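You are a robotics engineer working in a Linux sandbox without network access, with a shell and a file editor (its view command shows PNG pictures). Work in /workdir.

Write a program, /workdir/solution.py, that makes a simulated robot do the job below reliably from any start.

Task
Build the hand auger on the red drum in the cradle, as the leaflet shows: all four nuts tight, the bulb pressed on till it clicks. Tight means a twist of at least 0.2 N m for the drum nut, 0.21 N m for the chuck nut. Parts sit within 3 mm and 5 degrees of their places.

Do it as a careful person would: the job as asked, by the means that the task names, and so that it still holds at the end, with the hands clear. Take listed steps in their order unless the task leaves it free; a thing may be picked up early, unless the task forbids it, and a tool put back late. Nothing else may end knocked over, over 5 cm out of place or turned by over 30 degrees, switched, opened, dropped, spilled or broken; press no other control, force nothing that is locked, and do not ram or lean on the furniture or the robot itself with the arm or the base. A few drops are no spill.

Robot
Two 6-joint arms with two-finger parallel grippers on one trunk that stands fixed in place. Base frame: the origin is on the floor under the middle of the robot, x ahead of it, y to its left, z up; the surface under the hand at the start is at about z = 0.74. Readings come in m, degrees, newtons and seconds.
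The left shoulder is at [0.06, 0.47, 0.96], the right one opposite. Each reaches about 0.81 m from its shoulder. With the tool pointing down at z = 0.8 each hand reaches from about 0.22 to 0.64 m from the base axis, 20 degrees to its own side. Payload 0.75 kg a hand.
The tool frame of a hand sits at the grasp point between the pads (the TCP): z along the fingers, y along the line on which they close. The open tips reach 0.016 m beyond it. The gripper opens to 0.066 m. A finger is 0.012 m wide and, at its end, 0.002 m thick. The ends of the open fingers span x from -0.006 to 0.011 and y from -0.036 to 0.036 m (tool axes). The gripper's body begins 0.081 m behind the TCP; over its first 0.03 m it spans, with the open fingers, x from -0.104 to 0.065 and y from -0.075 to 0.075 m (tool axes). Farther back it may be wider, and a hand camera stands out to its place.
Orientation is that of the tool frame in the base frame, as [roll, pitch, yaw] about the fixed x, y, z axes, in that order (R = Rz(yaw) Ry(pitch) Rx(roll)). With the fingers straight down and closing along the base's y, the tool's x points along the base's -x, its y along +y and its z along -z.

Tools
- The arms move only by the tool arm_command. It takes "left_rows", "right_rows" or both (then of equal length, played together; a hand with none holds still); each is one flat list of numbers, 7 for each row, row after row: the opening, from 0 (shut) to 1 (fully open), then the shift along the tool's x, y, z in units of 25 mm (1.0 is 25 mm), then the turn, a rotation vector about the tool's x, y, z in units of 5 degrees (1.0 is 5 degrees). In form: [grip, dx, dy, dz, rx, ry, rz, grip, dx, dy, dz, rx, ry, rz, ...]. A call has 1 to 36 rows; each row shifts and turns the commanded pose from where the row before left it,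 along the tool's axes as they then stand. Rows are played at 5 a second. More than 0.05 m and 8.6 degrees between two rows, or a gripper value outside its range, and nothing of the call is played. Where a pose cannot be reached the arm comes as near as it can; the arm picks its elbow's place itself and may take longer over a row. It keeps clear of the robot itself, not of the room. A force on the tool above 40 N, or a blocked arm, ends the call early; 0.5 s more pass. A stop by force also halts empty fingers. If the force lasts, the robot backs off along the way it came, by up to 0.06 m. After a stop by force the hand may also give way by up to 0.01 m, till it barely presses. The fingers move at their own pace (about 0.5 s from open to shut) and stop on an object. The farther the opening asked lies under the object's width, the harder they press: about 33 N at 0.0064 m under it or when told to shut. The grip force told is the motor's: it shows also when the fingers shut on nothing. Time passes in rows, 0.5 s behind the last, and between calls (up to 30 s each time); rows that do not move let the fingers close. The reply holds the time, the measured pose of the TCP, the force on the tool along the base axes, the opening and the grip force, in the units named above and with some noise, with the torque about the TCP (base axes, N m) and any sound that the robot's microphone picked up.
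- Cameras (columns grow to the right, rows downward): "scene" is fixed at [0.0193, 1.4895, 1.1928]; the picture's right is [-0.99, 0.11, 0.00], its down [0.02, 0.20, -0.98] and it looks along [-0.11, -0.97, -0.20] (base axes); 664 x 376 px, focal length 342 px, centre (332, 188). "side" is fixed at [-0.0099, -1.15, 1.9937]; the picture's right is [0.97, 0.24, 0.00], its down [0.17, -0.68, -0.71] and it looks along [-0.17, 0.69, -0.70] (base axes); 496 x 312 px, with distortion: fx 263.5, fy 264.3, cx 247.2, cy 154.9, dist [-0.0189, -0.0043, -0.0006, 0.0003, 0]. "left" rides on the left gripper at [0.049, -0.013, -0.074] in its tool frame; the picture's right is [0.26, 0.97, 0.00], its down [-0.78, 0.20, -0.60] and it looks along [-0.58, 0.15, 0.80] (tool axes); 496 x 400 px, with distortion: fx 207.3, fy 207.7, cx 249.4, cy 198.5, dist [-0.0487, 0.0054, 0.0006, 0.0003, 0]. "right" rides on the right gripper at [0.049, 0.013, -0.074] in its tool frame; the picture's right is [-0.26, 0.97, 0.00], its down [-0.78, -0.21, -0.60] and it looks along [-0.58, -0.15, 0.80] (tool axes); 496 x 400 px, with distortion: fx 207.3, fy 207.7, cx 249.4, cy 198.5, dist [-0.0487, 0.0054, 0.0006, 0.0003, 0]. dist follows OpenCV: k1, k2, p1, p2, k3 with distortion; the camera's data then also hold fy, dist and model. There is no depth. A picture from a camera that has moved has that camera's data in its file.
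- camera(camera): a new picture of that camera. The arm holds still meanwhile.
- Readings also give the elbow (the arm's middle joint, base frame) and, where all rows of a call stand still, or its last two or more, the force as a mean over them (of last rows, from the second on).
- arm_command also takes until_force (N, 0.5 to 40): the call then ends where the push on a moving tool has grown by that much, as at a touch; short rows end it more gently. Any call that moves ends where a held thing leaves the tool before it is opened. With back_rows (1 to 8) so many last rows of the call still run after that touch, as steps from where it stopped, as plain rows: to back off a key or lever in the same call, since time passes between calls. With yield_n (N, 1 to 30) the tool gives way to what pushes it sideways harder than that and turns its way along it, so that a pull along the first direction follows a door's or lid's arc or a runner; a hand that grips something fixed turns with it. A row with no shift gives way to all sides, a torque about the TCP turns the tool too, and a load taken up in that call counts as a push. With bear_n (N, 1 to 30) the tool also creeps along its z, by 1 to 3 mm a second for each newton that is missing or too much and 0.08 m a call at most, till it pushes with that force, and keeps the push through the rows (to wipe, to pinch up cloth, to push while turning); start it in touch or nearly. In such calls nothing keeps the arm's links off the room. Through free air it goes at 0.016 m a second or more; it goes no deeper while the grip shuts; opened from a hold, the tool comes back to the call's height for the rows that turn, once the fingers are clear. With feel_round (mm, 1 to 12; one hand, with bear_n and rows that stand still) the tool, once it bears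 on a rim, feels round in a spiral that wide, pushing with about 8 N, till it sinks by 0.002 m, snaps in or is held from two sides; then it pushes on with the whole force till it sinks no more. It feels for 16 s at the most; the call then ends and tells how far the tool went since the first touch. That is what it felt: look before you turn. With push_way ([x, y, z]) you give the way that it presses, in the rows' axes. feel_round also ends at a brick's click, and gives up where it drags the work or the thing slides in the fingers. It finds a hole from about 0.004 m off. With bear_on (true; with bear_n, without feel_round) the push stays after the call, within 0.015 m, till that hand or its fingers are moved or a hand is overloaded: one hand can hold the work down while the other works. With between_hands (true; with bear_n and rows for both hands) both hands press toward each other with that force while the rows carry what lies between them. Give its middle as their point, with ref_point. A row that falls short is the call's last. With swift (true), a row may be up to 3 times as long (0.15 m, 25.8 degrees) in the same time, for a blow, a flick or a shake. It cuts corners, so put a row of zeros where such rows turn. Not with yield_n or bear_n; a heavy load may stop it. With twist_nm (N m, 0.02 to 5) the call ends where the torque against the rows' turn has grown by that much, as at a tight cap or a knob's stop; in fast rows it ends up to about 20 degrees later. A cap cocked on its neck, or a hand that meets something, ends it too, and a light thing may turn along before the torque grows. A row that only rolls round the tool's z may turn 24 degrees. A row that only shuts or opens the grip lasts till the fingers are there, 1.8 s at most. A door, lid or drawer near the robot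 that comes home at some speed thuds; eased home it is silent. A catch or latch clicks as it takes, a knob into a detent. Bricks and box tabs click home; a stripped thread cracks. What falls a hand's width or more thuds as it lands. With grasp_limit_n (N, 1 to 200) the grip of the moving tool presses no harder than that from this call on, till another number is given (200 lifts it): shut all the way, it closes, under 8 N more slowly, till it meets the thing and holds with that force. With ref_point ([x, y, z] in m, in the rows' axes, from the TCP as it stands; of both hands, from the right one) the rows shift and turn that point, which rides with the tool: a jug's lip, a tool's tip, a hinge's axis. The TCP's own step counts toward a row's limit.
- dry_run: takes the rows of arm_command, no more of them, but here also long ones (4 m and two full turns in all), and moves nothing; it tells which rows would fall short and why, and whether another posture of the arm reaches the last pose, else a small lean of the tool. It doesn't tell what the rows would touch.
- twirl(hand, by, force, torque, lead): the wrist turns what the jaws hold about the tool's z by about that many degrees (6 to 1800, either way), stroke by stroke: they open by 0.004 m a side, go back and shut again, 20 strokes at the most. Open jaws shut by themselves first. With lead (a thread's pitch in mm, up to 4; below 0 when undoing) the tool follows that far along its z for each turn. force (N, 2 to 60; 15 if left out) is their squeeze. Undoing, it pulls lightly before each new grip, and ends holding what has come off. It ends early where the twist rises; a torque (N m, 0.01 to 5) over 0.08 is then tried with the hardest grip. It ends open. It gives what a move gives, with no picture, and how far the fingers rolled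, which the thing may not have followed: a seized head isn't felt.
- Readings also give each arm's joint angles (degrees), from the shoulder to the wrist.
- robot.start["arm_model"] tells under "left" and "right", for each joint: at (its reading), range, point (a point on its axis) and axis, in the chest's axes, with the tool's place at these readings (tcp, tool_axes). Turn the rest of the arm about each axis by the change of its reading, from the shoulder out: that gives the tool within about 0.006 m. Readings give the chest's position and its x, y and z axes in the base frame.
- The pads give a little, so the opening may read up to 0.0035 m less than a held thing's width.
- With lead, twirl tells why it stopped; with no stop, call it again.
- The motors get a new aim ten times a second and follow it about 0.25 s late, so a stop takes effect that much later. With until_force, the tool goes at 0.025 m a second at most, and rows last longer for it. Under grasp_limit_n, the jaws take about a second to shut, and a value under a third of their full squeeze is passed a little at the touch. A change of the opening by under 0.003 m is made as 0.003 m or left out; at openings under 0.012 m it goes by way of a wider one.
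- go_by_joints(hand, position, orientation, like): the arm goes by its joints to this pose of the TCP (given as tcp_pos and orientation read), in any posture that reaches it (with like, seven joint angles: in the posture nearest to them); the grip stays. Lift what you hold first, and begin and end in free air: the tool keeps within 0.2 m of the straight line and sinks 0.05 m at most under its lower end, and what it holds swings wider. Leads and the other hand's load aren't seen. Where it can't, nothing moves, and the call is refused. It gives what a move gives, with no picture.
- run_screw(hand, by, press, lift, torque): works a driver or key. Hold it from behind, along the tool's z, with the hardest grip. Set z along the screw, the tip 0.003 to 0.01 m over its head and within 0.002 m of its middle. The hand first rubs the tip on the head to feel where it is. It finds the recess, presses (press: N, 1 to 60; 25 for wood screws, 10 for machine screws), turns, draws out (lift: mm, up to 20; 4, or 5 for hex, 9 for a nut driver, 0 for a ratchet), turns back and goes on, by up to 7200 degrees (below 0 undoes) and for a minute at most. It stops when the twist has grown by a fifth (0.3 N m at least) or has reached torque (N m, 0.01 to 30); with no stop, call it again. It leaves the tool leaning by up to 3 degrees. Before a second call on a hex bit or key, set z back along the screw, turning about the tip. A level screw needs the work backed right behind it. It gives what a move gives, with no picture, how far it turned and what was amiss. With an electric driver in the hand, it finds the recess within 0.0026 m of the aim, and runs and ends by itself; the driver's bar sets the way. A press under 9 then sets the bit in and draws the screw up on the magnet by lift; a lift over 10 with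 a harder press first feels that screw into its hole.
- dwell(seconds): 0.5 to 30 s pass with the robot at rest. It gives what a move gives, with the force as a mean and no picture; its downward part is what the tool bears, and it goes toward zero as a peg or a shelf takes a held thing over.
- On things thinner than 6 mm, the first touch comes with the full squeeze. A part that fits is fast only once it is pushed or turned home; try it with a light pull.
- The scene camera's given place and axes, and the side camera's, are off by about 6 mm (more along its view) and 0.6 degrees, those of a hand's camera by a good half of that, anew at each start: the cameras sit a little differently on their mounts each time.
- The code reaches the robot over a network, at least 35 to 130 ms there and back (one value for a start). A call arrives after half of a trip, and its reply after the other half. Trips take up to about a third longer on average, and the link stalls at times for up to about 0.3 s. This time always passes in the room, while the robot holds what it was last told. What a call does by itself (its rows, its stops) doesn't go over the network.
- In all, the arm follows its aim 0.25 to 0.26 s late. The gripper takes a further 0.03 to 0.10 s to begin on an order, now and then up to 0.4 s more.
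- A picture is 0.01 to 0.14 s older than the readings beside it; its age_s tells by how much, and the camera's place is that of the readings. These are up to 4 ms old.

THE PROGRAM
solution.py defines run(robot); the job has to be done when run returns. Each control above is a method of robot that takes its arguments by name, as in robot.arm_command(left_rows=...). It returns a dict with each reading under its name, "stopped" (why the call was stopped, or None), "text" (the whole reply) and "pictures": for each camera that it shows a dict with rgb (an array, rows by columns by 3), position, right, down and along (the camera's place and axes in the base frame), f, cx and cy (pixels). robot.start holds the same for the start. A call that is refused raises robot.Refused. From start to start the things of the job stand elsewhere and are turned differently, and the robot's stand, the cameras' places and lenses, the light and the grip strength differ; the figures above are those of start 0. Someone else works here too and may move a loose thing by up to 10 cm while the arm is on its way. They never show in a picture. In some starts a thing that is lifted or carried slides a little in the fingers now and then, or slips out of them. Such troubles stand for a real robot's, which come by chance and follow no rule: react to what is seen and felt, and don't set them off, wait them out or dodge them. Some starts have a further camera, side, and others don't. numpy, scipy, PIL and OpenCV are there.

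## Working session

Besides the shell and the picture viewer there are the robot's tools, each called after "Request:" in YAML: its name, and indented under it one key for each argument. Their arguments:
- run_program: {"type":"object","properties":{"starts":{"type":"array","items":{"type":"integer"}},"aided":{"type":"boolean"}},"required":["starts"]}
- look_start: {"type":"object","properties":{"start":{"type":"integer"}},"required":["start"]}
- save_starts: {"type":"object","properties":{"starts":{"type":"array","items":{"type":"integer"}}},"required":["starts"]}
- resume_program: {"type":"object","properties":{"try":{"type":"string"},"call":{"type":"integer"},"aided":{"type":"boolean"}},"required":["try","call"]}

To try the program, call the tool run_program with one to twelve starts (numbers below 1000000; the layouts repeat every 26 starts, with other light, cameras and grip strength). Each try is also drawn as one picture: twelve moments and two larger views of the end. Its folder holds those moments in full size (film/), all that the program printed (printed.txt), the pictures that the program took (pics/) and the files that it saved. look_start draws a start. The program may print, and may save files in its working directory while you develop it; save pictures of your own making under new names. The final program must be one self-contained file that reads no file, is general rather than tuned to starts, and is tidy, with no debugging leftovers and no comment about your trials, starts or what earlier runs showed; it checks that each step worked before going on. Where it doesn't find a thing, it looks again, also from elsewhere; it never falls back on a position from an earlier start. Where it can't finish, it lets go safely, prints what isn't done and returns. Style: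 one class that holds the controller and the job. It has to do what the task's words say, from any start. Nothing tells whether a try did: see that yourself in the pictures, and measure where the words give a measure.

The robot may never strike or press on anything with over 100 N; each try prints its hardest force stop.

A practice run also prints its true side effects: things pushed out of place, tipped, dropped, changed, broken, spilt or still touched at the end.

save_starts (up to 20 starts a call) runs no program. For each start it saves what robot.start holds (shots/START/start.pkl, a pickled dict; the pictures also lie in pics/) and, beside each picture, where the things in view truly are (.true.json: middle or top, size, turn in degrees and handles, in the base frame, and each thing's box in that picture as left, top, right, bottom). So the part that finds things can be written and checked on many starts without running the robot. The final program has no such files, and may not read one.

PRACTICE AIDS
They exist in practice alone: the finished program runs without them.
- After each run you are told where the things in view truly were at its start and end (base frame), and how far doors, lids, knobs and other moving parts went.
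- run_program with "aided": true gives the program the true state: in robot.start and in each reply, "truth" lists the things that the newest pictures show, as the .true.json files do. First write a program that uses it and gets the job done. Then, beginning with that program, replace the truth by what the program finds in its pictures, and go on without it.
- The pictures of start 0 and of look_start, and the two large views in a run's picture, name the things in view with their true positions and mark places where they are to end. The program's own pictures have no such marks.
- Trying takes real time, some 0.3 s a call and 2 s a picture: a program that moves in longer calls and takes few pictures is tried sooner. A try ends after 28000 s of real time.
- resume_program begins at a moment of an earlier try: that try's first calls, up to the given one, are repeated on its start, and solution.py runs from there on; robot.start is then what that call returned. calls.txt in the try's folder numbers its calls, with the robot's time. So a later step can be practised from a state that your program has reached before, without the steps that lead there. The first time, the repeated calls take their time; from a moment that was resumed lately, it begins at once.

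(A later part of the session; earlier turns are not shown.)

```bash
cd /workdir; cat tmp/mont.py; head -c 6000 tmp/all.txt; which gcc g++ cc; python -c "import numba" ; pip list 2>/dev/null
```

```text
import sys,cv2,numpy as np,glob
def mont(files,out,cols=3,scale=1,rot=True):
    ims=[]
    for f in files:
        im=cv2.imread(f)
        if rot and ('left' in f or 'right' in f): im=cv2.rotate(im,cv2.ROTATE_180)
        im=cv2.resize(im,None,fx=scale,fy=scale,interpolation=cv2.INTER_CUBIC)
        cv2.putText(im,f.split('/')[-1],(4,14),0,0.45,(0,255,255),1)
        ims.append(im)
    h=max(i.shape[0] for i in ims); w=max(i.shape[1] for i in ims)
    ims=[cv2.copyMakeBorder(i,0,h-i.shape[0],0,w-i.shape[1],0) for i in ims]
    while len(ims)%cols: ims.append(np.zeros_like(ims[0]))
    cv2.imwrite(out,np.vstack([np.hstack(ims[i:i+cols]) for i in range(0,len(ims),cols)]))
if __name__=='__main__':
    mont(sys.argv[4:],sys.argv[1],int(sys.argv[2]),float(sys.argv[3]))
0 ['scene', 'right', 'left', 'side'] [0.3099, 0.1717, 1.0729] [0.3429, -0.0876, 0.9884] [-0.0, 0.0001, 0.9602]
    cable coil [0.625, 0.358, 0.838] [0.127, 0.127, 0.196] -96.0 0 0.74 {}
    drum cover [0.421, 0.311, 0.804] [0.164, 0.161, 0.128] -60.0 0 0.74 {}
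    thrust ring [0.614, 0.204, 0.744] [0.042, 0.042, 0.009] 58.0 0 0.74 {}
    pistol grip [0.591, -0.093, 0.763] [0.134, 0.039, 0.046] 2.0 0 0.74 {}
    cable collet [0.393, 0.027, 0.747] [0.016, 0.016, 0.014] 149.0 0 0.74 {}
    drum nut [0.321, -0.046, 0.747] [0.025, 0.025, 0.015] -125.0 0 0.74 {}
    drum nut [0.661, -0.163, 0.747] [0.025, 0.025, 0.015] 102.0 0 0.74 {}
    drum nut [0.53, -0.211, 0.747] [0.025, 0.025, 0.015] -40.0 0 0.74 {}
    chuck nut [0.319, -0.193, 0.758] [0.032, 0.032, 0.036] 10.0 0 0.74 {}
    auger bulb [0.412, -0.236, 0.763] [0.024, 0.024, 0.047] 11.0 0 0.74 {}
    auger parts board [0.4, -0.115, 0.749] [0.17, 0.116, 0.019] -90.0 0 0.74 {}
    auger drum [0.538, 0.1, 0.787] [0.164, 0.161, 0.07] -90.0 0 0.752 {}
    thick washer [0.407, -0.319, 0.758] [0.018, 0.018, 0.002] -90.0 0 0.757 {}
    thick washer [0.407, -0.373, 0.758] [0.018, 0.018, 0.002] -90.0 0 0.757 {}
    sleeve board [0.435, -0.4, 0.751] [0.21, 0.116, 0.023] -90.0 0 0.74 {}
    thumb nut [0.407, -0.427, 0.756] [0.025, 0.025, 0.015] -90.0 0 0.749 {}
1 ['scene', 'right', 'left', 'side'] [0.3142, 0.1629, 1.0771] [0.2805, -0.0718, 1.065] [0.0001, 0.0001, 0.96]
    cable coil [0.616, 0.353, 0.838] [0.127, 0.127, 0.196] 90.0 0 0.74 {}
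    drum cover [0.421, 0.361, 0.804] [0.164, 0.161, 0.128] -60.0 0 0.74 {}
    thrust ring [0.462, -0.199, 0.744] [0.042, 0.042, 0.009] 82.0 0 0.74 {}
    pistol grip [0.592, -0.063, 0.763] [0.134, 0.039, 0.046] 100.0 0 0.74 {}
    cable collet [0.543, -0.157, 0.747] [0.016, 0.016, 0.014] -8.0 0 0.74 {}
    drum nut [0.648, 0.072, 0.747] [0.025, 0.025, 0.015] -8.0 0 0.74 {}
    drum nut [0.391, -0.172, 0.747] [0.025, 0.025, 0.015] 112.0 0 0.74 {}
    drum nut [0.336, -0.197, 0.747] [0.025, 0.025, 0.015] 145.0 0 0.74 {}
    chuck nut [0.406, 0.197, 0.758] [0.032, 0.032, 0.036] -29.0 0 0.74 {}
    auger bulb [0.396, 0.095, 0.763] [0.024, 0.024, 0.047] -136.0 0 0.74 {}
    auger parts board [0.4, -0.065, 0.749] [0.17, 0.116, 0.019] -90.0 0 0.74 {}
    auger drum [0.538, 0.15, 0.787] [0.164, 0.161, 0.07] -90.0 0 0.752 {}
    thick washer [0.407, -0.269, 0.758] [0.018, 0.018, 0.002] -90.0 0 0.757 {}
    short sleeve [0.467, -0.269, 0.762] [0.013, 0.013, 0.027] -90.0 0 0.749 {}
    thick washer [0.407, -0.323, 0.758] [0.018, 0.018, 0.002] -90.0 0 0.757 {}
    short sleeve [0.467, -0.323, 0.762] [0.013, 0.013, 0.027] -90.0 0 0.749 {}
2 ['scene', 'right', 'left', 'side'] [0.3112, 0.1697, 1.052] [0.3449, -0.0793, 1.0144] [-0.0001, 0.0001, 0.9599]
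    cable coil [0.64, 0.359, 0.838] [0.127, 0.127, 0.196] 94.0 0 0.74 {}
    drum cover [0.421, 0.311, 0.804] [0.164, 0.161, 0.128] -60.0 0 0.74 {}
    thrust ring [0.393, 0.12, 0.744] [0.042, 0.042, 0.009] 162.0 0 0.74 {}
    pistol grip [0.537, -0.121, 0.763] [0.134, 0.039, 0.046] -138.0 0 0.74 {}
    cable collet [0.356, 0.019, 0.747] [0.016, 0.016, 0.014] 40.0 0 0.74 {}
    drum nut [0.405, 0.004, 0.747] [0.025, 0.025, 0.015] 44.0 0 0.74 {}
    drum nut [0.402, 0.059, 0.747] [0.025, 0.025, 0.015] -34.0 0 0.74 {}
    drum nut [0.457, -0.246, 0.747] [0.025, 0.025, 0.015] 138.0 0 0.74 {}
    chuck nut [0.545, -0.257, 0.758] [0.032, 0.032, 0.036] 112.0 0 0.74 {}
    auger bulb [0.362, -0.251, 0.763] [0.024, 0.024, 0.047] -30.0 0 0.74 {}
    auger parts board [0.4, -0.115, 0.749] [0.17, 0.116, 0.019] -90.0 0 0.74 {}
    auger drum [0.537, 0.1, 0.787] [0.164, 0.161, 0.07] -90.0 0 0.752 {}
    thick washer [0.407, -0.319, 0.758] [0.018, 0.018, 0.002] -90.0 0 0.757 {}
    short sleeve [0.467, -0.319, 0.762] [0.013, 0.013, 0.027] -90.0 0 0.749 {}
    thick washer [0.407, -0.373, 0.758] [0.018, 0.018, 0.002] -90.0 0 0.757 {}
    short sleeve [0.467, -0.373, 0.762] [0.013, 0.013, 0.027] -90.0 0 0.749 {}
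3 ['scene', 'right', 'left', 'side'] [0.28, 0.0766, 1.0675] [0.3718, -0.1921, 1.0135] [0.0, -0.0001, 0.96]
    cable coil [0.584, 0.179, 0.838] [0.127, 0.127, 0.196] -95.0 0 0.74 {}
    drum cover [0.349, 0.228, 0.804] [0.164, 0.161, 0.128] -7.0 0 0.74 {}
    thrust ring [0.615, -0.079, 0.744] [0.042, 0.042, 0.009] -98.0 0 0.74 {}
    pistol grip [0.594, -0.179, 0.763] [0.134, 0.039, 0.046] -11.0 0 0.74 {}
    cable collet [0.341, -0.049, 0.747] [0.016, 0.016, 0.014] -5.0 0 0.74 {}
    drum nut [0.337, 0.066, 0.747] [0.025, 0.025, 0.015] -15.0 0 0.74 {}
    drum nut [0.353, -0.201, 0.757] [0.025, 0.025, 0.015] -98.0 4 0.748 {}
    drum nut [0.468, -0.32, 0.747] [0.025, 0.025, 0.015] 158.0 0 0.74 {}
    chuck nut [0.484, -0.237, 0.758] [0.032, 0.032, 0.036] 8.0 0 0.74 {}
    auger bulb [0.485, -0.15, 0.763] [0.024, 0.024, 0.047] 144.0 0 0.74 {}
    auger parts board [0.328, -0.242, 0.749] [0.17, 0.116, 0.019] -97.0 0 0.74 {}
    auger drum [0.488, 0.0, 0.787] [0.164, 0.161, 0.07] -90.0 0 0.752 {}
    short sleeve [0.417, -0.419, 0.762] [0.013, 0.013, 0.027] -90.0 0 0.749 {}
    thick washer [0.357, -0.419, 0.758] [0.018, 0.018, 0.002] -90.0 0 0.757 {}
    short sleeve [0.417, -0.473, 0.762] [0.013, 0.013, 0.027] -90.0 0 0.749 {}
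    thick washer [0.357, -0.473, 0.758] [0.018, 0.018, 0.002] -90.0 0 0.757 {}
4 ['scene', 'right', 'left', 'side'] [0.3741, 0.1878, 1.0176] [0.3305, -0.1265, 1.0227] [0.0001, 0.0001, 0.9599]
    cable coil [0.582, 0.264, 0.838] [0.127, 0.127, 0.196] 87.0 0 0.74 {}
    drum cover [0.404, 0.321, 0.804] [0.164, 0.161, 0.128] -8.0 0 0.74 {}
    pistol grip [0.603, -0.148, 0.763] [0.134, 0.039, 0.046] -153.0 0 0.74 {}
    cable collet [0.36, 0.114, 0.747] [0.016, 0.016, 0.014] -37.0 0 0.74 {}
    drum nut [0.396, 0.063, 0.747] [0.025, 0.025, 0.015] 136.0 0 0.74 {}
    drum nut [0.333, -0.176, 0.749] [0.025, 0.025, 0.015] -163.0 15 0.738 {}
    drum nut [0.313, -0.113, 0.747] [0.025, 0.025, 0.015] 128.0 0 0.74 {}
    chuck nut [0.306, -0.043, 0.758] [0.032, 0.032, 0.0which: no gcc in (/usr/local/sbin:/usr/local/bin:/usr/sbin:/usr/bin:/sbin:/bin)
which: no g++ in (/usr/local/sbin:/usr/local/bin:/usr/sbin:/usr/bin:/sbin:/bin)
which: no cc in (/usr/local/sbin:/usr/local/bin:/usr/sbin:/usr/bin:/sbin:/bin)
Traceback (most recent call last):
  File "<string>", line 1, in <module>
    import numba
ModuleNotFoundError: No module named 'numba'
```

View /workdir/start0/pics/000_scene.png

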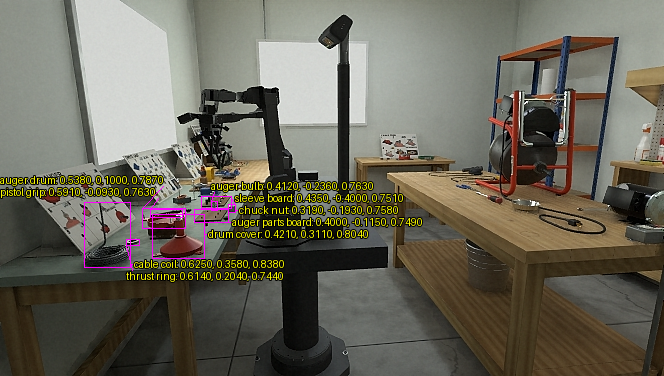

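```bash
cd /workdir; ls runs/006_start0/pics/*.png | wc -l; ls runs/006_start0/pics/*.png; python tmp/mont.py tmp/m0.png 4 0.9 $(ls runs/010_start0/pics/*.png | sed -n '5,16p'); ls runs/010_start0 runs/010_start0/pics | head -30
```

```text
32
runs/006_start0/pics/000_left.png
runs/006_start0/pics/000_right.png
runs/006_start0/pics/000_scene.png
runs/006_start0/pics/000_side.png
runs/006_start0/pics/006_left.png
runs/006_start0/pics/008_left.png
runs/006_start0/pics/010_left.png
runs/006_start0/pics/015_left.png
runs/006_start0/pics/022_left.png
runs/006_start0/pics/026_left.png
runs/006_start0/pics/031_left.png
runs/006_start0/pics/035_left.png
runs/006_start0/pics/040_left.png
runs/006_start0/pics/046_left.png
runs/006_start0/pics/053_left.png
runs/006_start0/pics/058_left.png
runs/006_start0/pics/062_left.png
runs/006_start0/pics/067_left.png
runs/006_start0/pics/073_left.png
runs/006_start0/pics/077_left.png
runs/006_start0/pics/082_left.png
runs/006_start0/pics/086_left.png
runs/006_start0/pics/091_left.png
runs/006_start0/pics/096_right.png
runs/006_start0/pics/099_right.png
runs/006_start0/pics/104_right.png
runs/006_start0/pics/106_right.png
runs/006_start0/pics/112_right.png
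runs/006_start0/pics/116_right.png
runs/006_start0/pics/122_right.png
runs/006_start0/pics/127_right.png
runs/006_start0/pics/132_right.png
runs/010_start0:
calls.txt
film
film.png
log.pkl
pics
printed.txt
solution.py

runs/010_start0/pics:
000_left.json
000_left.png
000_right.json
000_right.png
000_scene.json
000_scene.png
000_side.json
000_side.png
005_left.json
005_left.png
007_left.json
007_left.png
009_left.json
009_left.png
012_left.json
012_left.png
014_left.json
014_left.png
016_left.json
016_left.png
```

View /workdir/tmp/m0.png

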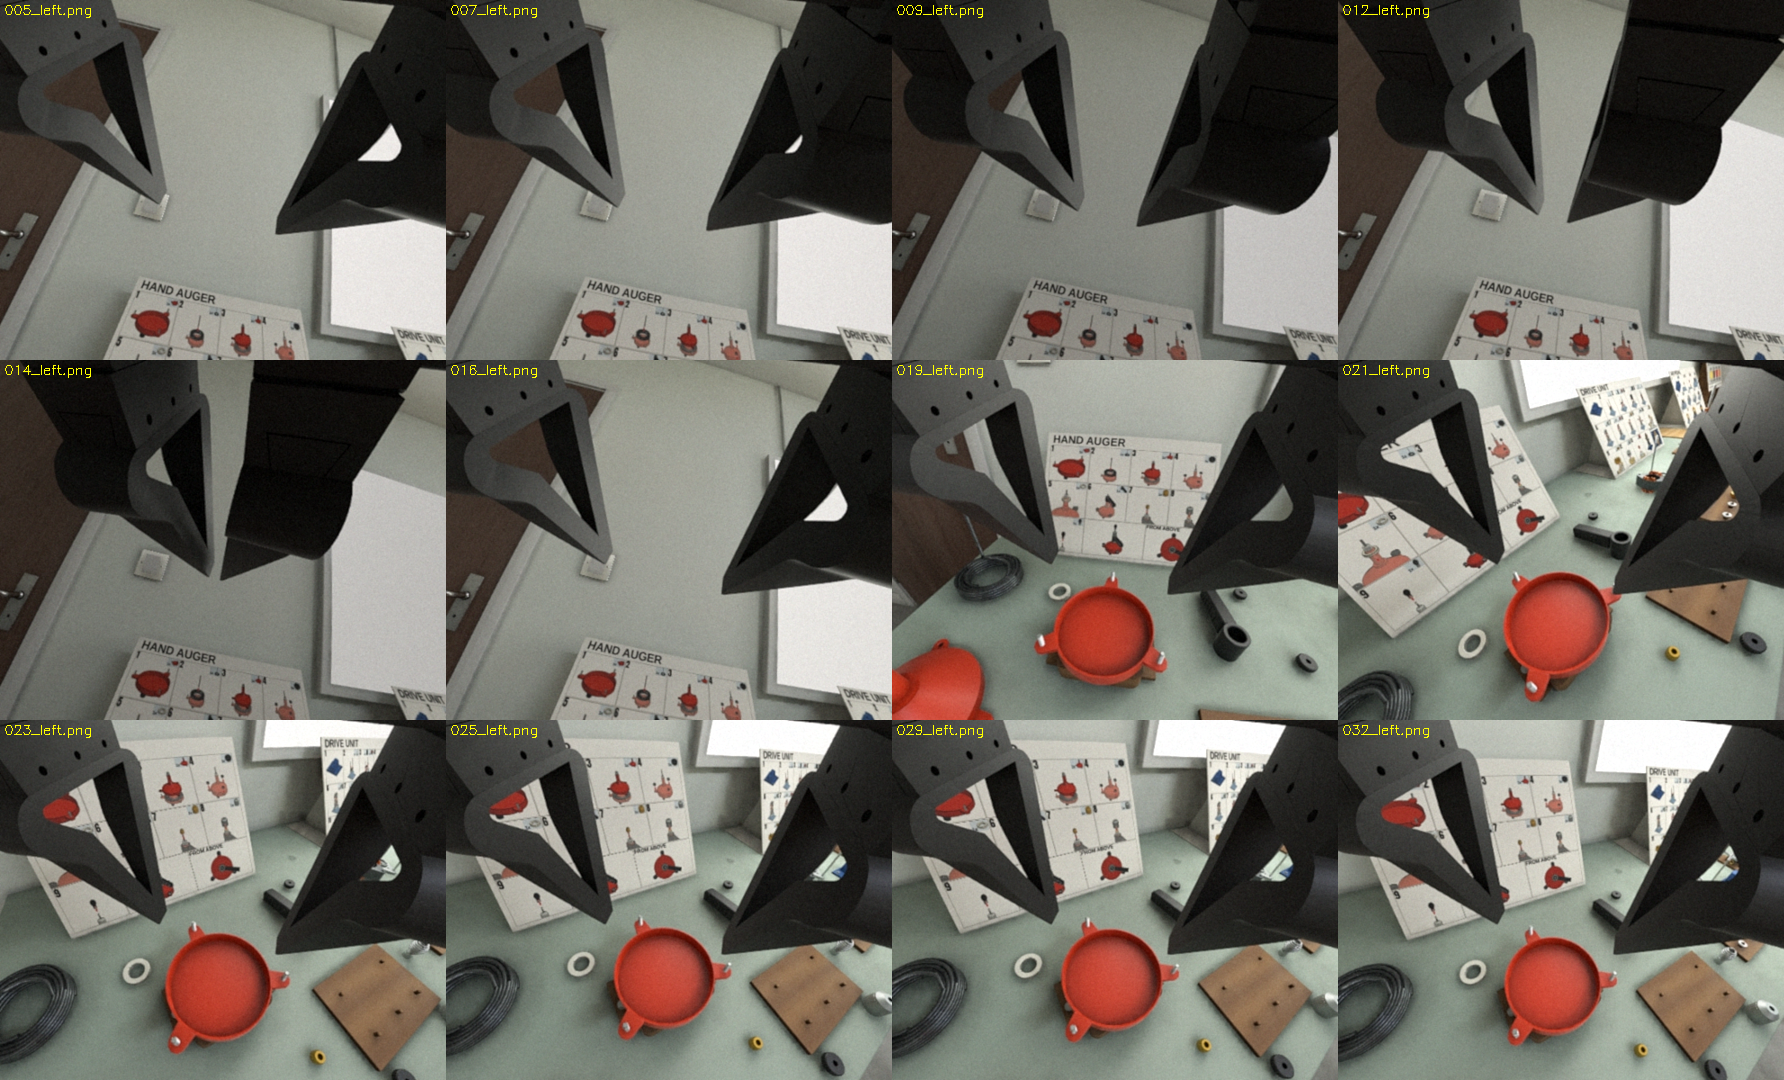

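```bash
cd /workdir; python tmp/mont.py tmp/m1.png 4 1 $(ls runs/006_start0/pics/*.png | sed -n '8,19p'); python tmp/mont.py tmp/m2.png 4 1 $(ls runs/006_start0/pics/*.png | sed -n '20,31p')
```

```text
(no output)
```

View /workdir/tmp/m1.png

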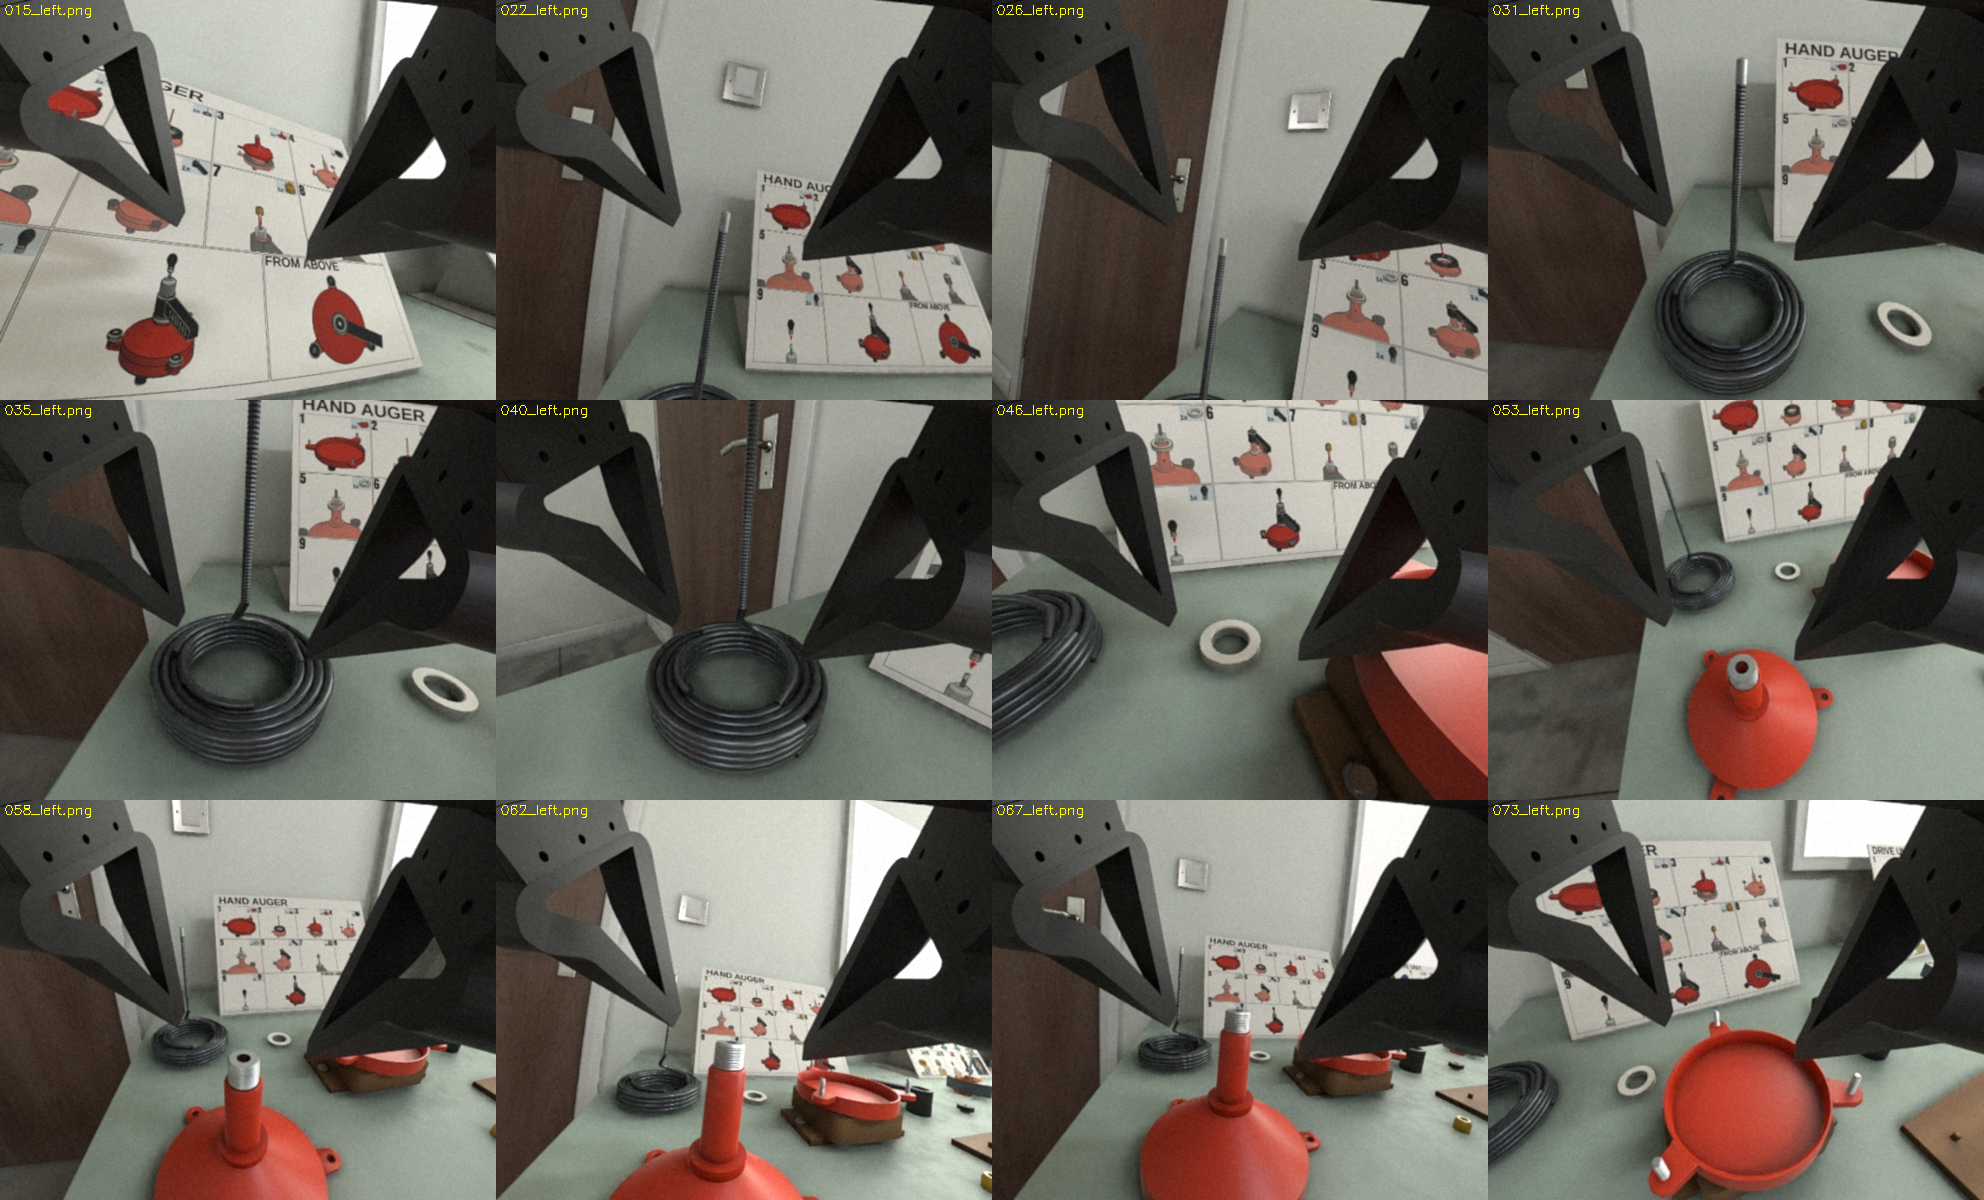

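View /workdir/tmp/m2.png

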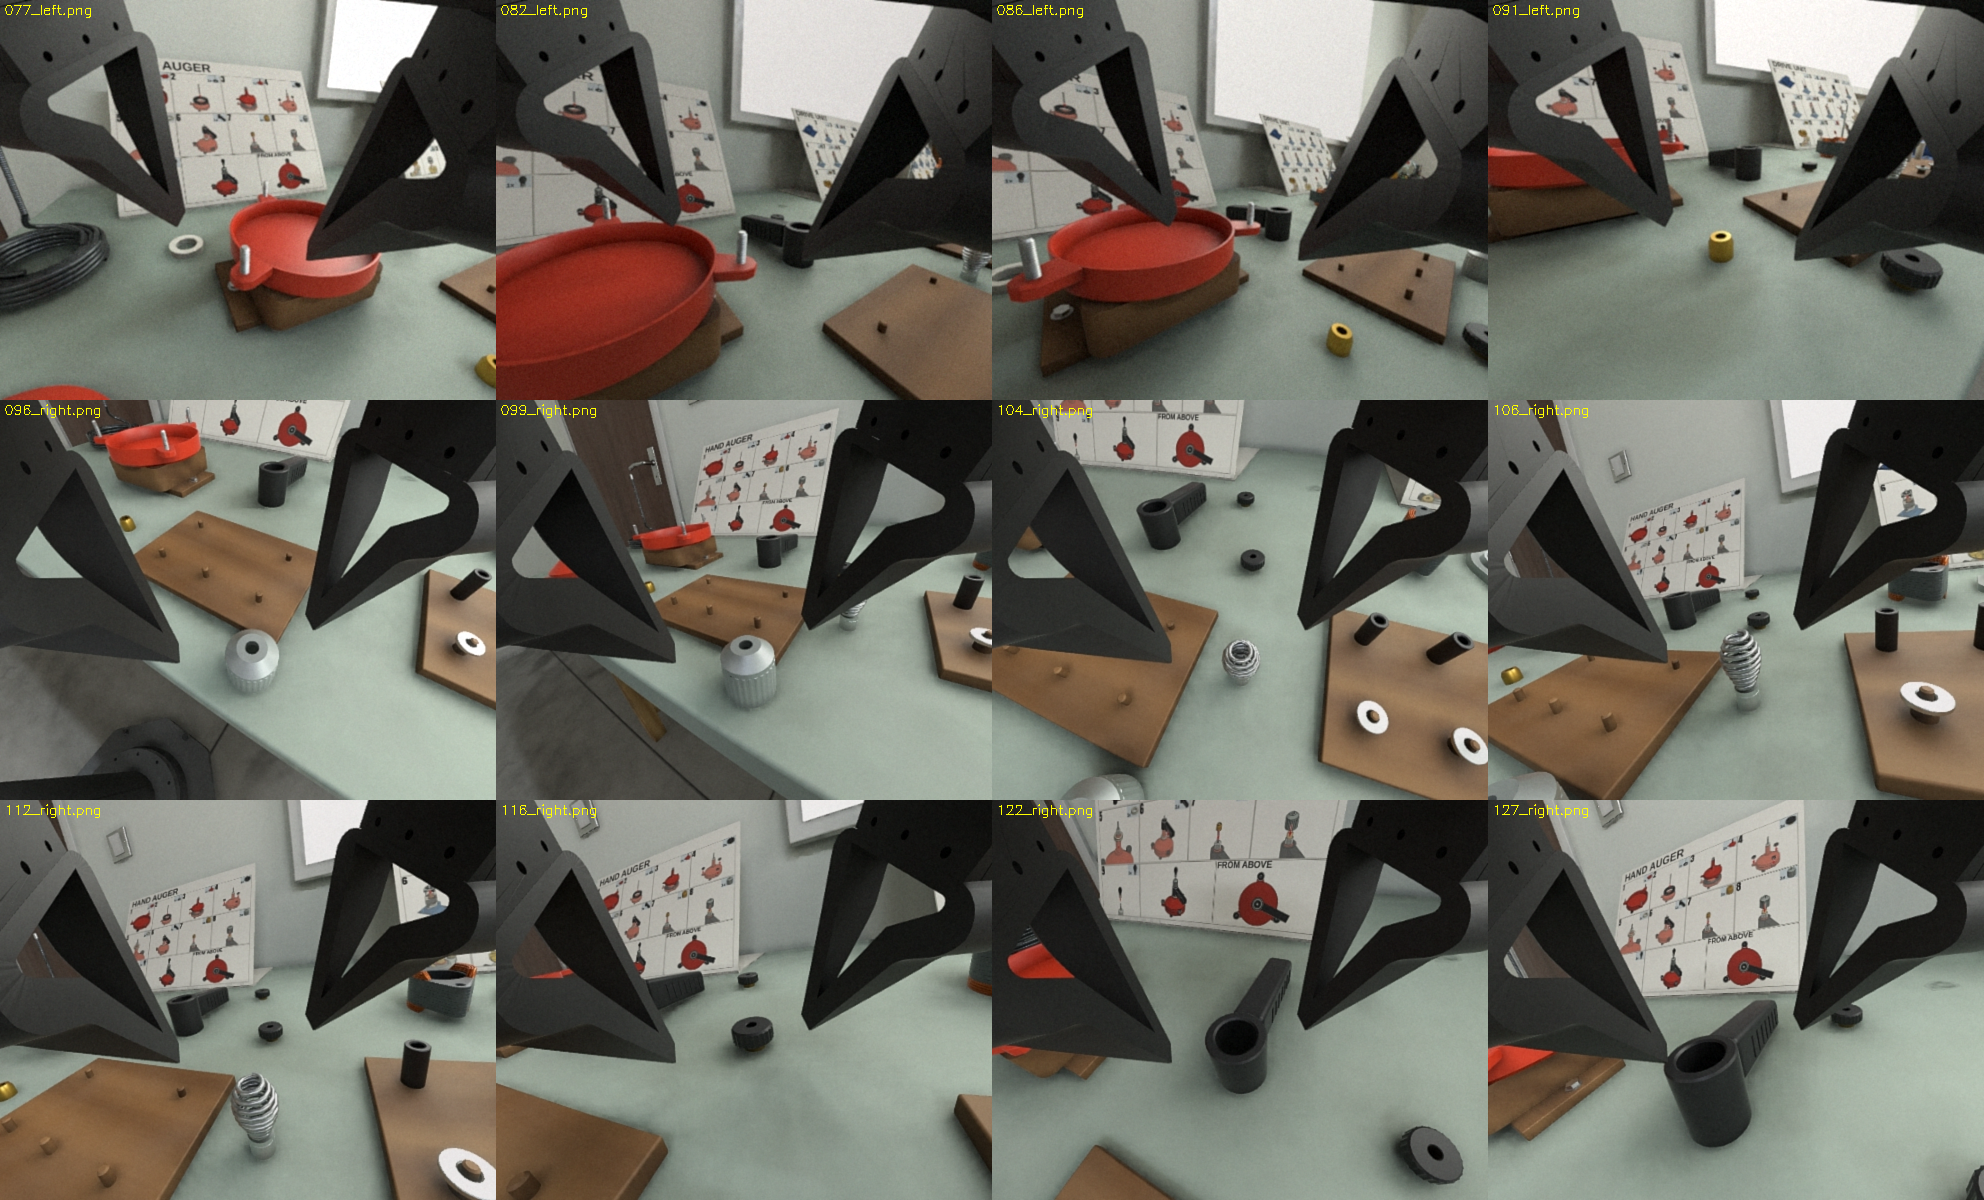

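```bash
cd /workdir; cat runs/010_start0/pics/019_left.json; echo; cat runs/010_start7/pics/019_left.json; echo; cat runs/010_start7/pics/000_scene.json; python - <<'E'
import pickle
log,pics=pickle.load(open('runs/010_start0/log.pkl','rb'))
p=pics[7]
print({k:(v if k!='rgb' else v.shape) for k,v in p['pic'].items()})
print(p['last'])
print(p['truth'][:2])
E
cat runs/010_start0/printed.txt | tail -30
```

```text
{"position": [0.3779, 0.086, 1.0351], "right": [-0.1441, 0.9871, -0.07], "down": [0.5718, 0.1408, 0.8082], "along": [0.8077, 0.0765, -0.5847], "f": 207.3, "cx": 249.4, "cy": 198.5, "fy": 207.7, "dist": [-0.0487, 0.0054, 0.0006, 0.0003, 0], "model": "radial", "age_s": 0.027}
{"position": [0.3733, 0.0972, 1.0801], "right": [0.0066, 0.9995, -0.0293], "down": [0.7444, 0.0146, 0.6676], "along": [0.6677, -0.0262, -0.744], "f": 207.3, "cx": 249.4, "cy": 198.5, "fy": 207.7, "dist": [-0.0487, 0.0054, 0.0006, 0.0003, 0], "model": "radial", "age_s": 0.024}
{"position": [-0.3113, -1.8783, 1.6041], "right": [0.9996, 0.0279, 0.0], "down": [0.0095, -0.3402, -0.9403], "along": [-0.0262, 0.9399, -0.3404], "f": 477.2, "cx": 332.0, "cy": 188.0, "age_s": 0.042}{'position': array([0.419 , 0.1628, 1.0237]), 'right': array([0.6992, 0.7096, 0.0872]), 'down': array([ 0.4261, -0.5116,  0.7461]), 'along': array([ 0.574 , -0.4846, -0.6601]), 'f': 207.3, 'cx': 249.4, 'cy': 198.5, 'fy': 207.7, 'dist': array([-0.0487,  0.0054,  0.0006,  0.0003,  0.    ]), 'model': 'radial', 'age_s': 0.026, 'rgb': (400, 496, 3)}
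{'stopped': None, 'text': "clock: 21.1\nleft_tcp_pos: [0.4696, 0.1211, 0.9618]\nleft_orientation: [172.0, 10.2, 119.4]\nleft_force: [4.8, -4.5, -1.1]\nleft_ft_torque: [-0.07, -0.17, -0.01]\nleft_opening: 0.066\nleft_grip_force: 0.0\nleft_joint angles: [42.0, 29.1, 0.0, 67.8, -4.6, 70.9, -16.8]\nleft_elbow: [0.207, 0.3372, 1.1931]\nright_tcp_pos: [0.3006, -0.4539, 1.0482]\nright_orientation: [179.0, -0.6, 179.8]\nright_force: [4.1, 0.1, -0.1]\nright_ft_torque: [-0.03, -0.13, -0.03]\nright_opening: 0.066\nright_grip_force: 0.0\nright_joint angles: [3.0, -21.9, 0.0, 114.3, 1.1, 88.1, 3.1]\nright_elbow: [0.003, -0.4731, 1.261]\nleft joints allow a turn about the tool's z of: [150.0, -190.0]\nchest position: [-0.0, 0.0001, 0.9602]\nchest axes: [[1.0, 0.0, 0.0], [0.0, 1.0, 0.0], [0.0, 0.0, 1.0]]", 'clock': 21.1, 'left_tcp_pos': [0.4696, 0.1211, 0.9618], 'left_orientation': [172.0, 10.2, 119.4], 'left_force': [4.8, -4.5, -1.1], 'left_ft_torque': [-0.07, -0.17, -0.01], 'left_opening': 0.066, 'left_grip_force': 0.0, 'left_joint angles': [42.0, 29.1, 0.0, 67.8, -4.6, 70.9, -16.8], 'left_elbow': [0.207, 0.3372, 1.1931], 'right_tcp_pos': [0.3006, -0.4539, 1.0482], 'right_orientation': [179.0, -0.6, 179.8], 'right_force': [4.1, 0.1, -0.1], 'right_ft_torque': [-0.03, -0.13, -0.03], 'right_opening': 0.066, 'right_grip_force': 0.0, 'right_joint angles': [3.0, -21.9, 0.0, 114.3, 1.1, 88.1, 3.1], 'right_elbow': [0.003, -0.4731, 1.261], "left joints allow a turn about the tool's z of": [150.0, -190.0], 'chest position': [-0.0, 0.0001, 0.9602], 'chest axes': [[1.0, 0.0, 0.0], [0.0, 1.0, 0.0], [0.0, 0.0, 1.0]], 'truth': [{'name': 'cable coil', 'centre': [0.625, 0.358, 0.838], 'size': [0.127, 0.127, 0.196], 'yaw': -96.0, 'tilt': 0, 'foot_top_z': [0.74, 0.936]}, {'name': 'drum cover', 'centre':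 [0.421, 0.311, 0.804], 'size': [0.164, 0.161, 0.128], 'yaw': -60.0, 'tilt': 0, 'foot_top_z': [0.74, 0.868]}, {'name': 'thrust ring', 'centre': [0.614, 0.204, 0.744], 'size': [0.042, 0.042, 0.009], 'yaw': 58.0, 'tilt': 0, 'foot_top_z': [0.74, 0.749]}, {'name': 'pistol grip', 'centre': [0.591, -0.093, 0.763], 'size': [0.134, 0.039, 0.046], 'yaw': 2.0, 'tilt': 0, 'foot_top_z': [0.74, 0.786]}, {'name': 'cable collet', 'centre': [0.393, 0.027, 0.747], 'size': [0.016, 0.016, 0.014], 'yaw': 149.0, 'tilt': 0, 'foot_top_z': [0.74, 0.754]}, {'name': 'drum nut', 'centre': [0.321, -0.046, 0.747], 'size': [0.025, 0.025, 0.015], 'yaw': -125.0, 'tilt': 0, 'foot_top_z': [0.74, 0.755]}, {'name': 'drum nut', 'centre': [0.661, -0.163, 0.747], 'size': [0.025, 0.025, 0.015], 'yaw': 102.0, 'tilt': 0, 'foot_top_z': [0.74, 0.755]}, {'name': 'drum nut', 'centre': [0.53, -0.211, 0.747], 'size': [0.025, 0.025, 0.015], 'yaw': -40.0, 'tilt': 0, 'foot_top_z': [0.74, 0.755]}, {'name': 'chuck nut', 'centre': [0.319, -0.193, 0.758], 'size': [0.032, 0.032, 0.036], 'yaw': 10.0, 'tilt': 0, 'foot_top_z': [0.74, 0.776]}, {'name': 'auger bulb', 'centre': [0.412, -0.236, 0.763], 'size': [0.024, 0.024, 0.047], 'yaw': 11.0, 'tilt': 0, 'foot_top_z': [0.74, 0.787]}, {'name': 'auger drum', 'centre': [0.538, 0.1, 0.787], 'size': [0.164, 0.161, 0.07], 'yaw': -90.0, 'tilt': 0, 'foot_top_z': [0.752, 0.822]}, {'name': 'thumb nut', 'centre': [0.407, -0.427, 0.756], 'size': [0.025, 0.025, 0.015], 'yaw': -90.0, 'tilt': 0, 'foot_top_z': [0.749, 0.764]}, {'name': 'thumb nut', 'centre': [0.407, -0.481, 0.756], 'size': [0.025, 0.025, 0.015], 'yaw': -90.0, 'tilt': 0, 'foot_top_z': [0.749, 0.764]}, {'name': 'thick washer', 'centre': [0.407, -0.373, 0.758], 'size': [0.018, 0.018, 0.002], 'yaw': -90.0, 'tilt': 0, 'foot_top_z': [0.757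, 0.759]}, {'name': 'auger parts board', 'centre': [0.4, -0.115, 0.749], 'size': [0.17, 0.116, 0.019], 'yaw': -90.0, 'tilt': 0, 'foot_top_z': [0.74, 0.759]}, {'name': 'long sleeve', 'centre': [0.467, -0.427, 0.766], 'size': [0.013, 0.013, 0.035], 'yaw': -90.0, 'tilt': 0, 'foot_top_z': [0.749, 0.784]}]}
[{'name': 'cable coil', 'centre': [0.625, 0.358, 0.838], 'size': [0.127, 0.127, 0.196], 'yaw': -96.0, 'tilt': 0, 'foot_top_z': [0.74, 0.936]}, {'name': 'drum cover', 'centre': [0.421, 0.311, 0.804], 'size': [0.164, 0.161, 0.128], 'yaw': -60.0, 'tilt': 0, 'foot_top_z': [0.74, 0.868]}]
```

```bash
cd /workdir; cat > tmp/crop.py <<'E'
import sys,cv2,numpy as np
# crop.py out scale file x0 y0 x1 y1 [file x0 y0 x1 y1 ...]  (coords in the 180-rotated picture)
out=sys.argv[1]; s=float(sys.argv[2]); a=sys.argv[3:]; ims=[]
while a:
    f=a[0]; x0,y0,x1,y1=map(int,a[1:5]); a=a[5:]
    im=cv2.imread(f)
    if 'left' in f or 'right' in f: im=cv2.rotate(im,cv2.ROTATE_180)
    ims.append(cv2.resize(im[y0:y1,x0:x1],None,fx=s,fy=s,interpolation=cv2.INTER_CUBIC))
h=max(i.shape[0] for i in ims)
cv2.imwrite(out,np.hstack([cv2.copyMakeBorder(i,0,h-i.shape[0],0,4,0) for i in ims]))
E
P=runs/006_start0/pics; python tmp/crop.py tmp/v.png 4 $P/073_left.png 150 190 400 400 $P/086_left.png 0 180 290 390
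```

```text
(no output)
```

View /workdir/tmp/v.png

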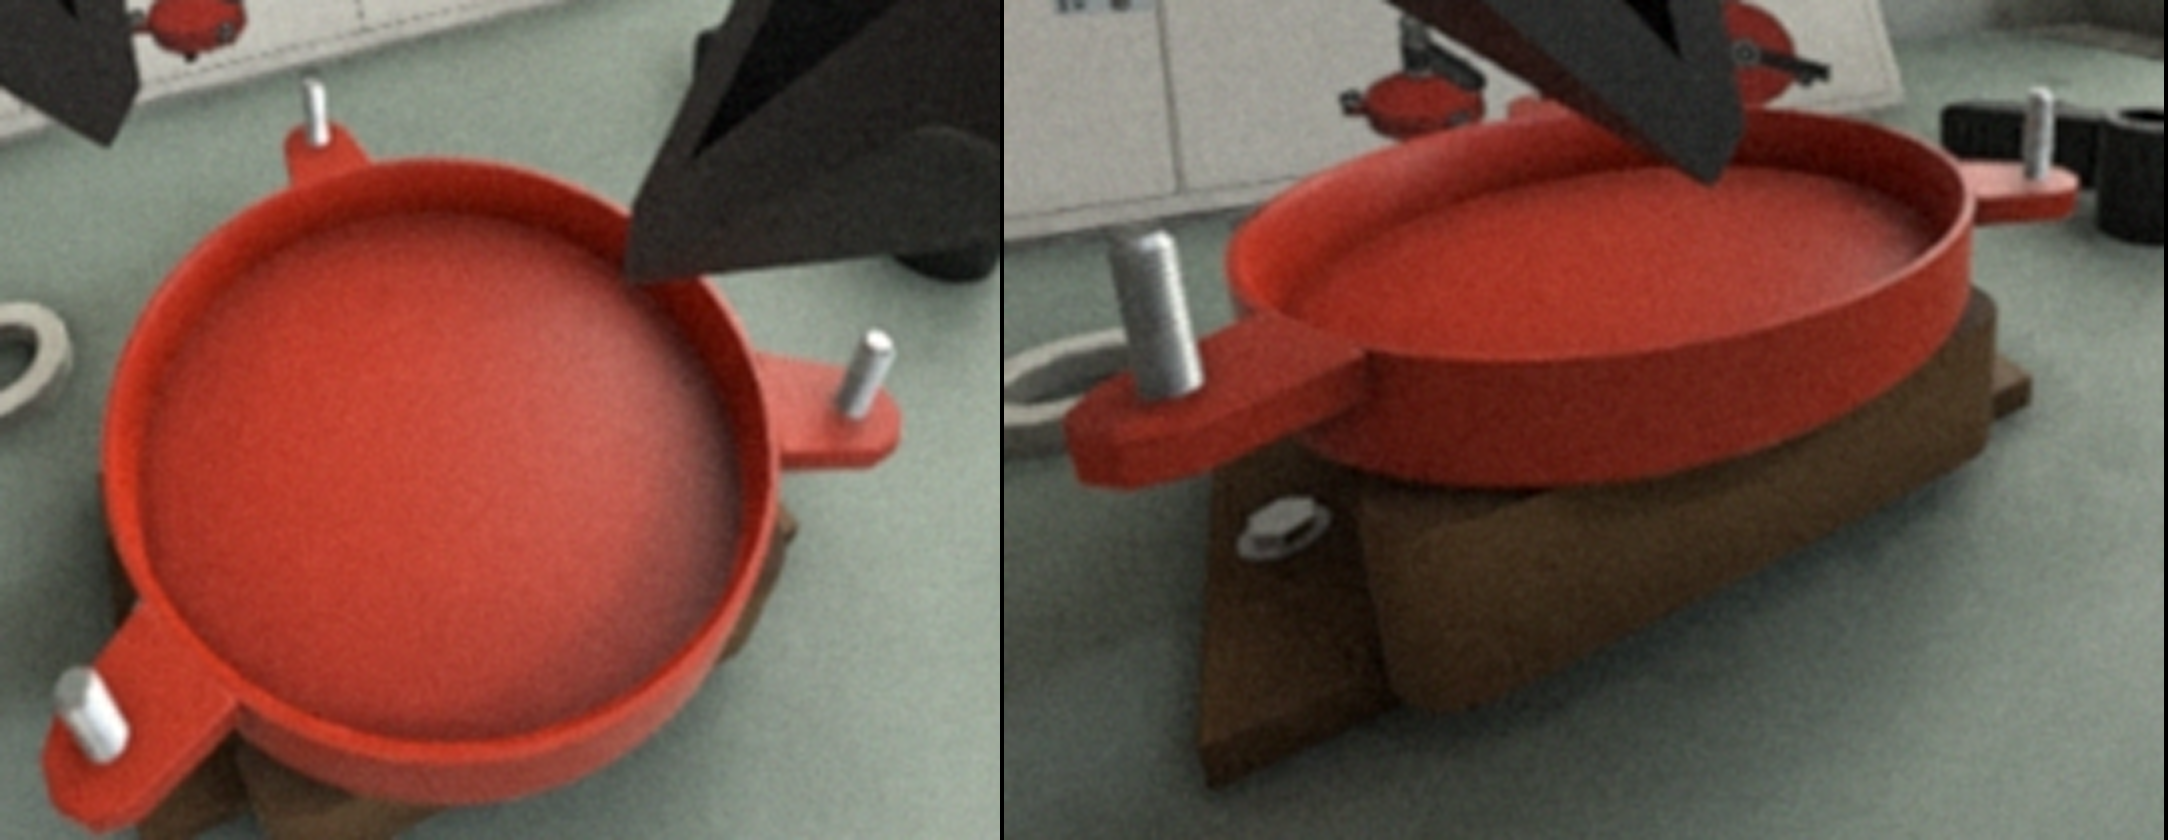

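```bash
cd /workdir; cat > tmp/crop.py <<'E'
import sys,cv2,numpy as np
# crop.py out scale[,gamma] file x0 y0 x1 y1 [file x0 y0 x1 y1 ...]  (coords in the 180-rotated picture)
out=sys.argv[1]; sg=[float(x) for x in sys.argv[2].split(',')]+[1]; s=sg[0]; a=sys.argv[3:]; ims=[]
while a:
    f=a[0]; x0,y0,x1,y1=map(int,a[1:5]); a=a[5:]
    im=cv2.imread(f)
    if 'left' in f or 'right' in f: im=cv2.rotate(im,cv2.ROTATE_180)
    im=(255*(im/255.)**sg[1]).astype(np.uint8)
    ims.append(cv2.resize(im[y0:y1,x0:x1],None,fx=s,fy=s,interpolation=cv2.INTER_CUBIC))
h=max(i.shape[0] for i in ims)
cv2.imwrite(out,np.hstack([cv2.copyMakeBorder(i,0,h-i.shape[0],0,4,0) for i in ims]))
E
P=runs/010_start0/pics; python tmp/crop.py tmp/v.png 2.2,0.5 $P/007_left.png 0 0 496 300 $P/014_left.png 50 0 450 300
python - <<'E'
import pickle
for s in (0,7,8):
    log,pics=pickle.load(open(f'runs/010_start{s}/log.pkl','rb'))
    print([ (p['hand'][0],p['last'][p['hand']+'_opening']) for p in pics if p['tag']=='finger'])
E
```

```text
[('l', 0.066), ('l', 0.05), ('l', 0.033), ('l', 0.016), ('l', 0.006), ('l', 0.066), ('r', 0.066), ('r', 0.05), ('r', 0.033), ('r', 0.017), ('r', 0.006), ('r', 0.066)]
[('l', 0.0659), ('l', 0.05), ('l', 0.0329), ('l', 0.0159), ('l', 0.0059), ('l', 0.0659), ('r', 0.0659), ('r', 0.05), ('r', 0.0329), ('r', 0.017), ('r', 0.0059), ('r', 0.0659)]
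[('l', 0.0659), ('l', 0.05), ('l', 0.0329), ('l', 0.0159), ('l', 0.0059), ('l', 0.0659), ('r', 0.0659), ('r', 0.05), ('r', 0.0329), ('r', 0.0159), ('r', 0.0059), ('r', 0.0659)]
```

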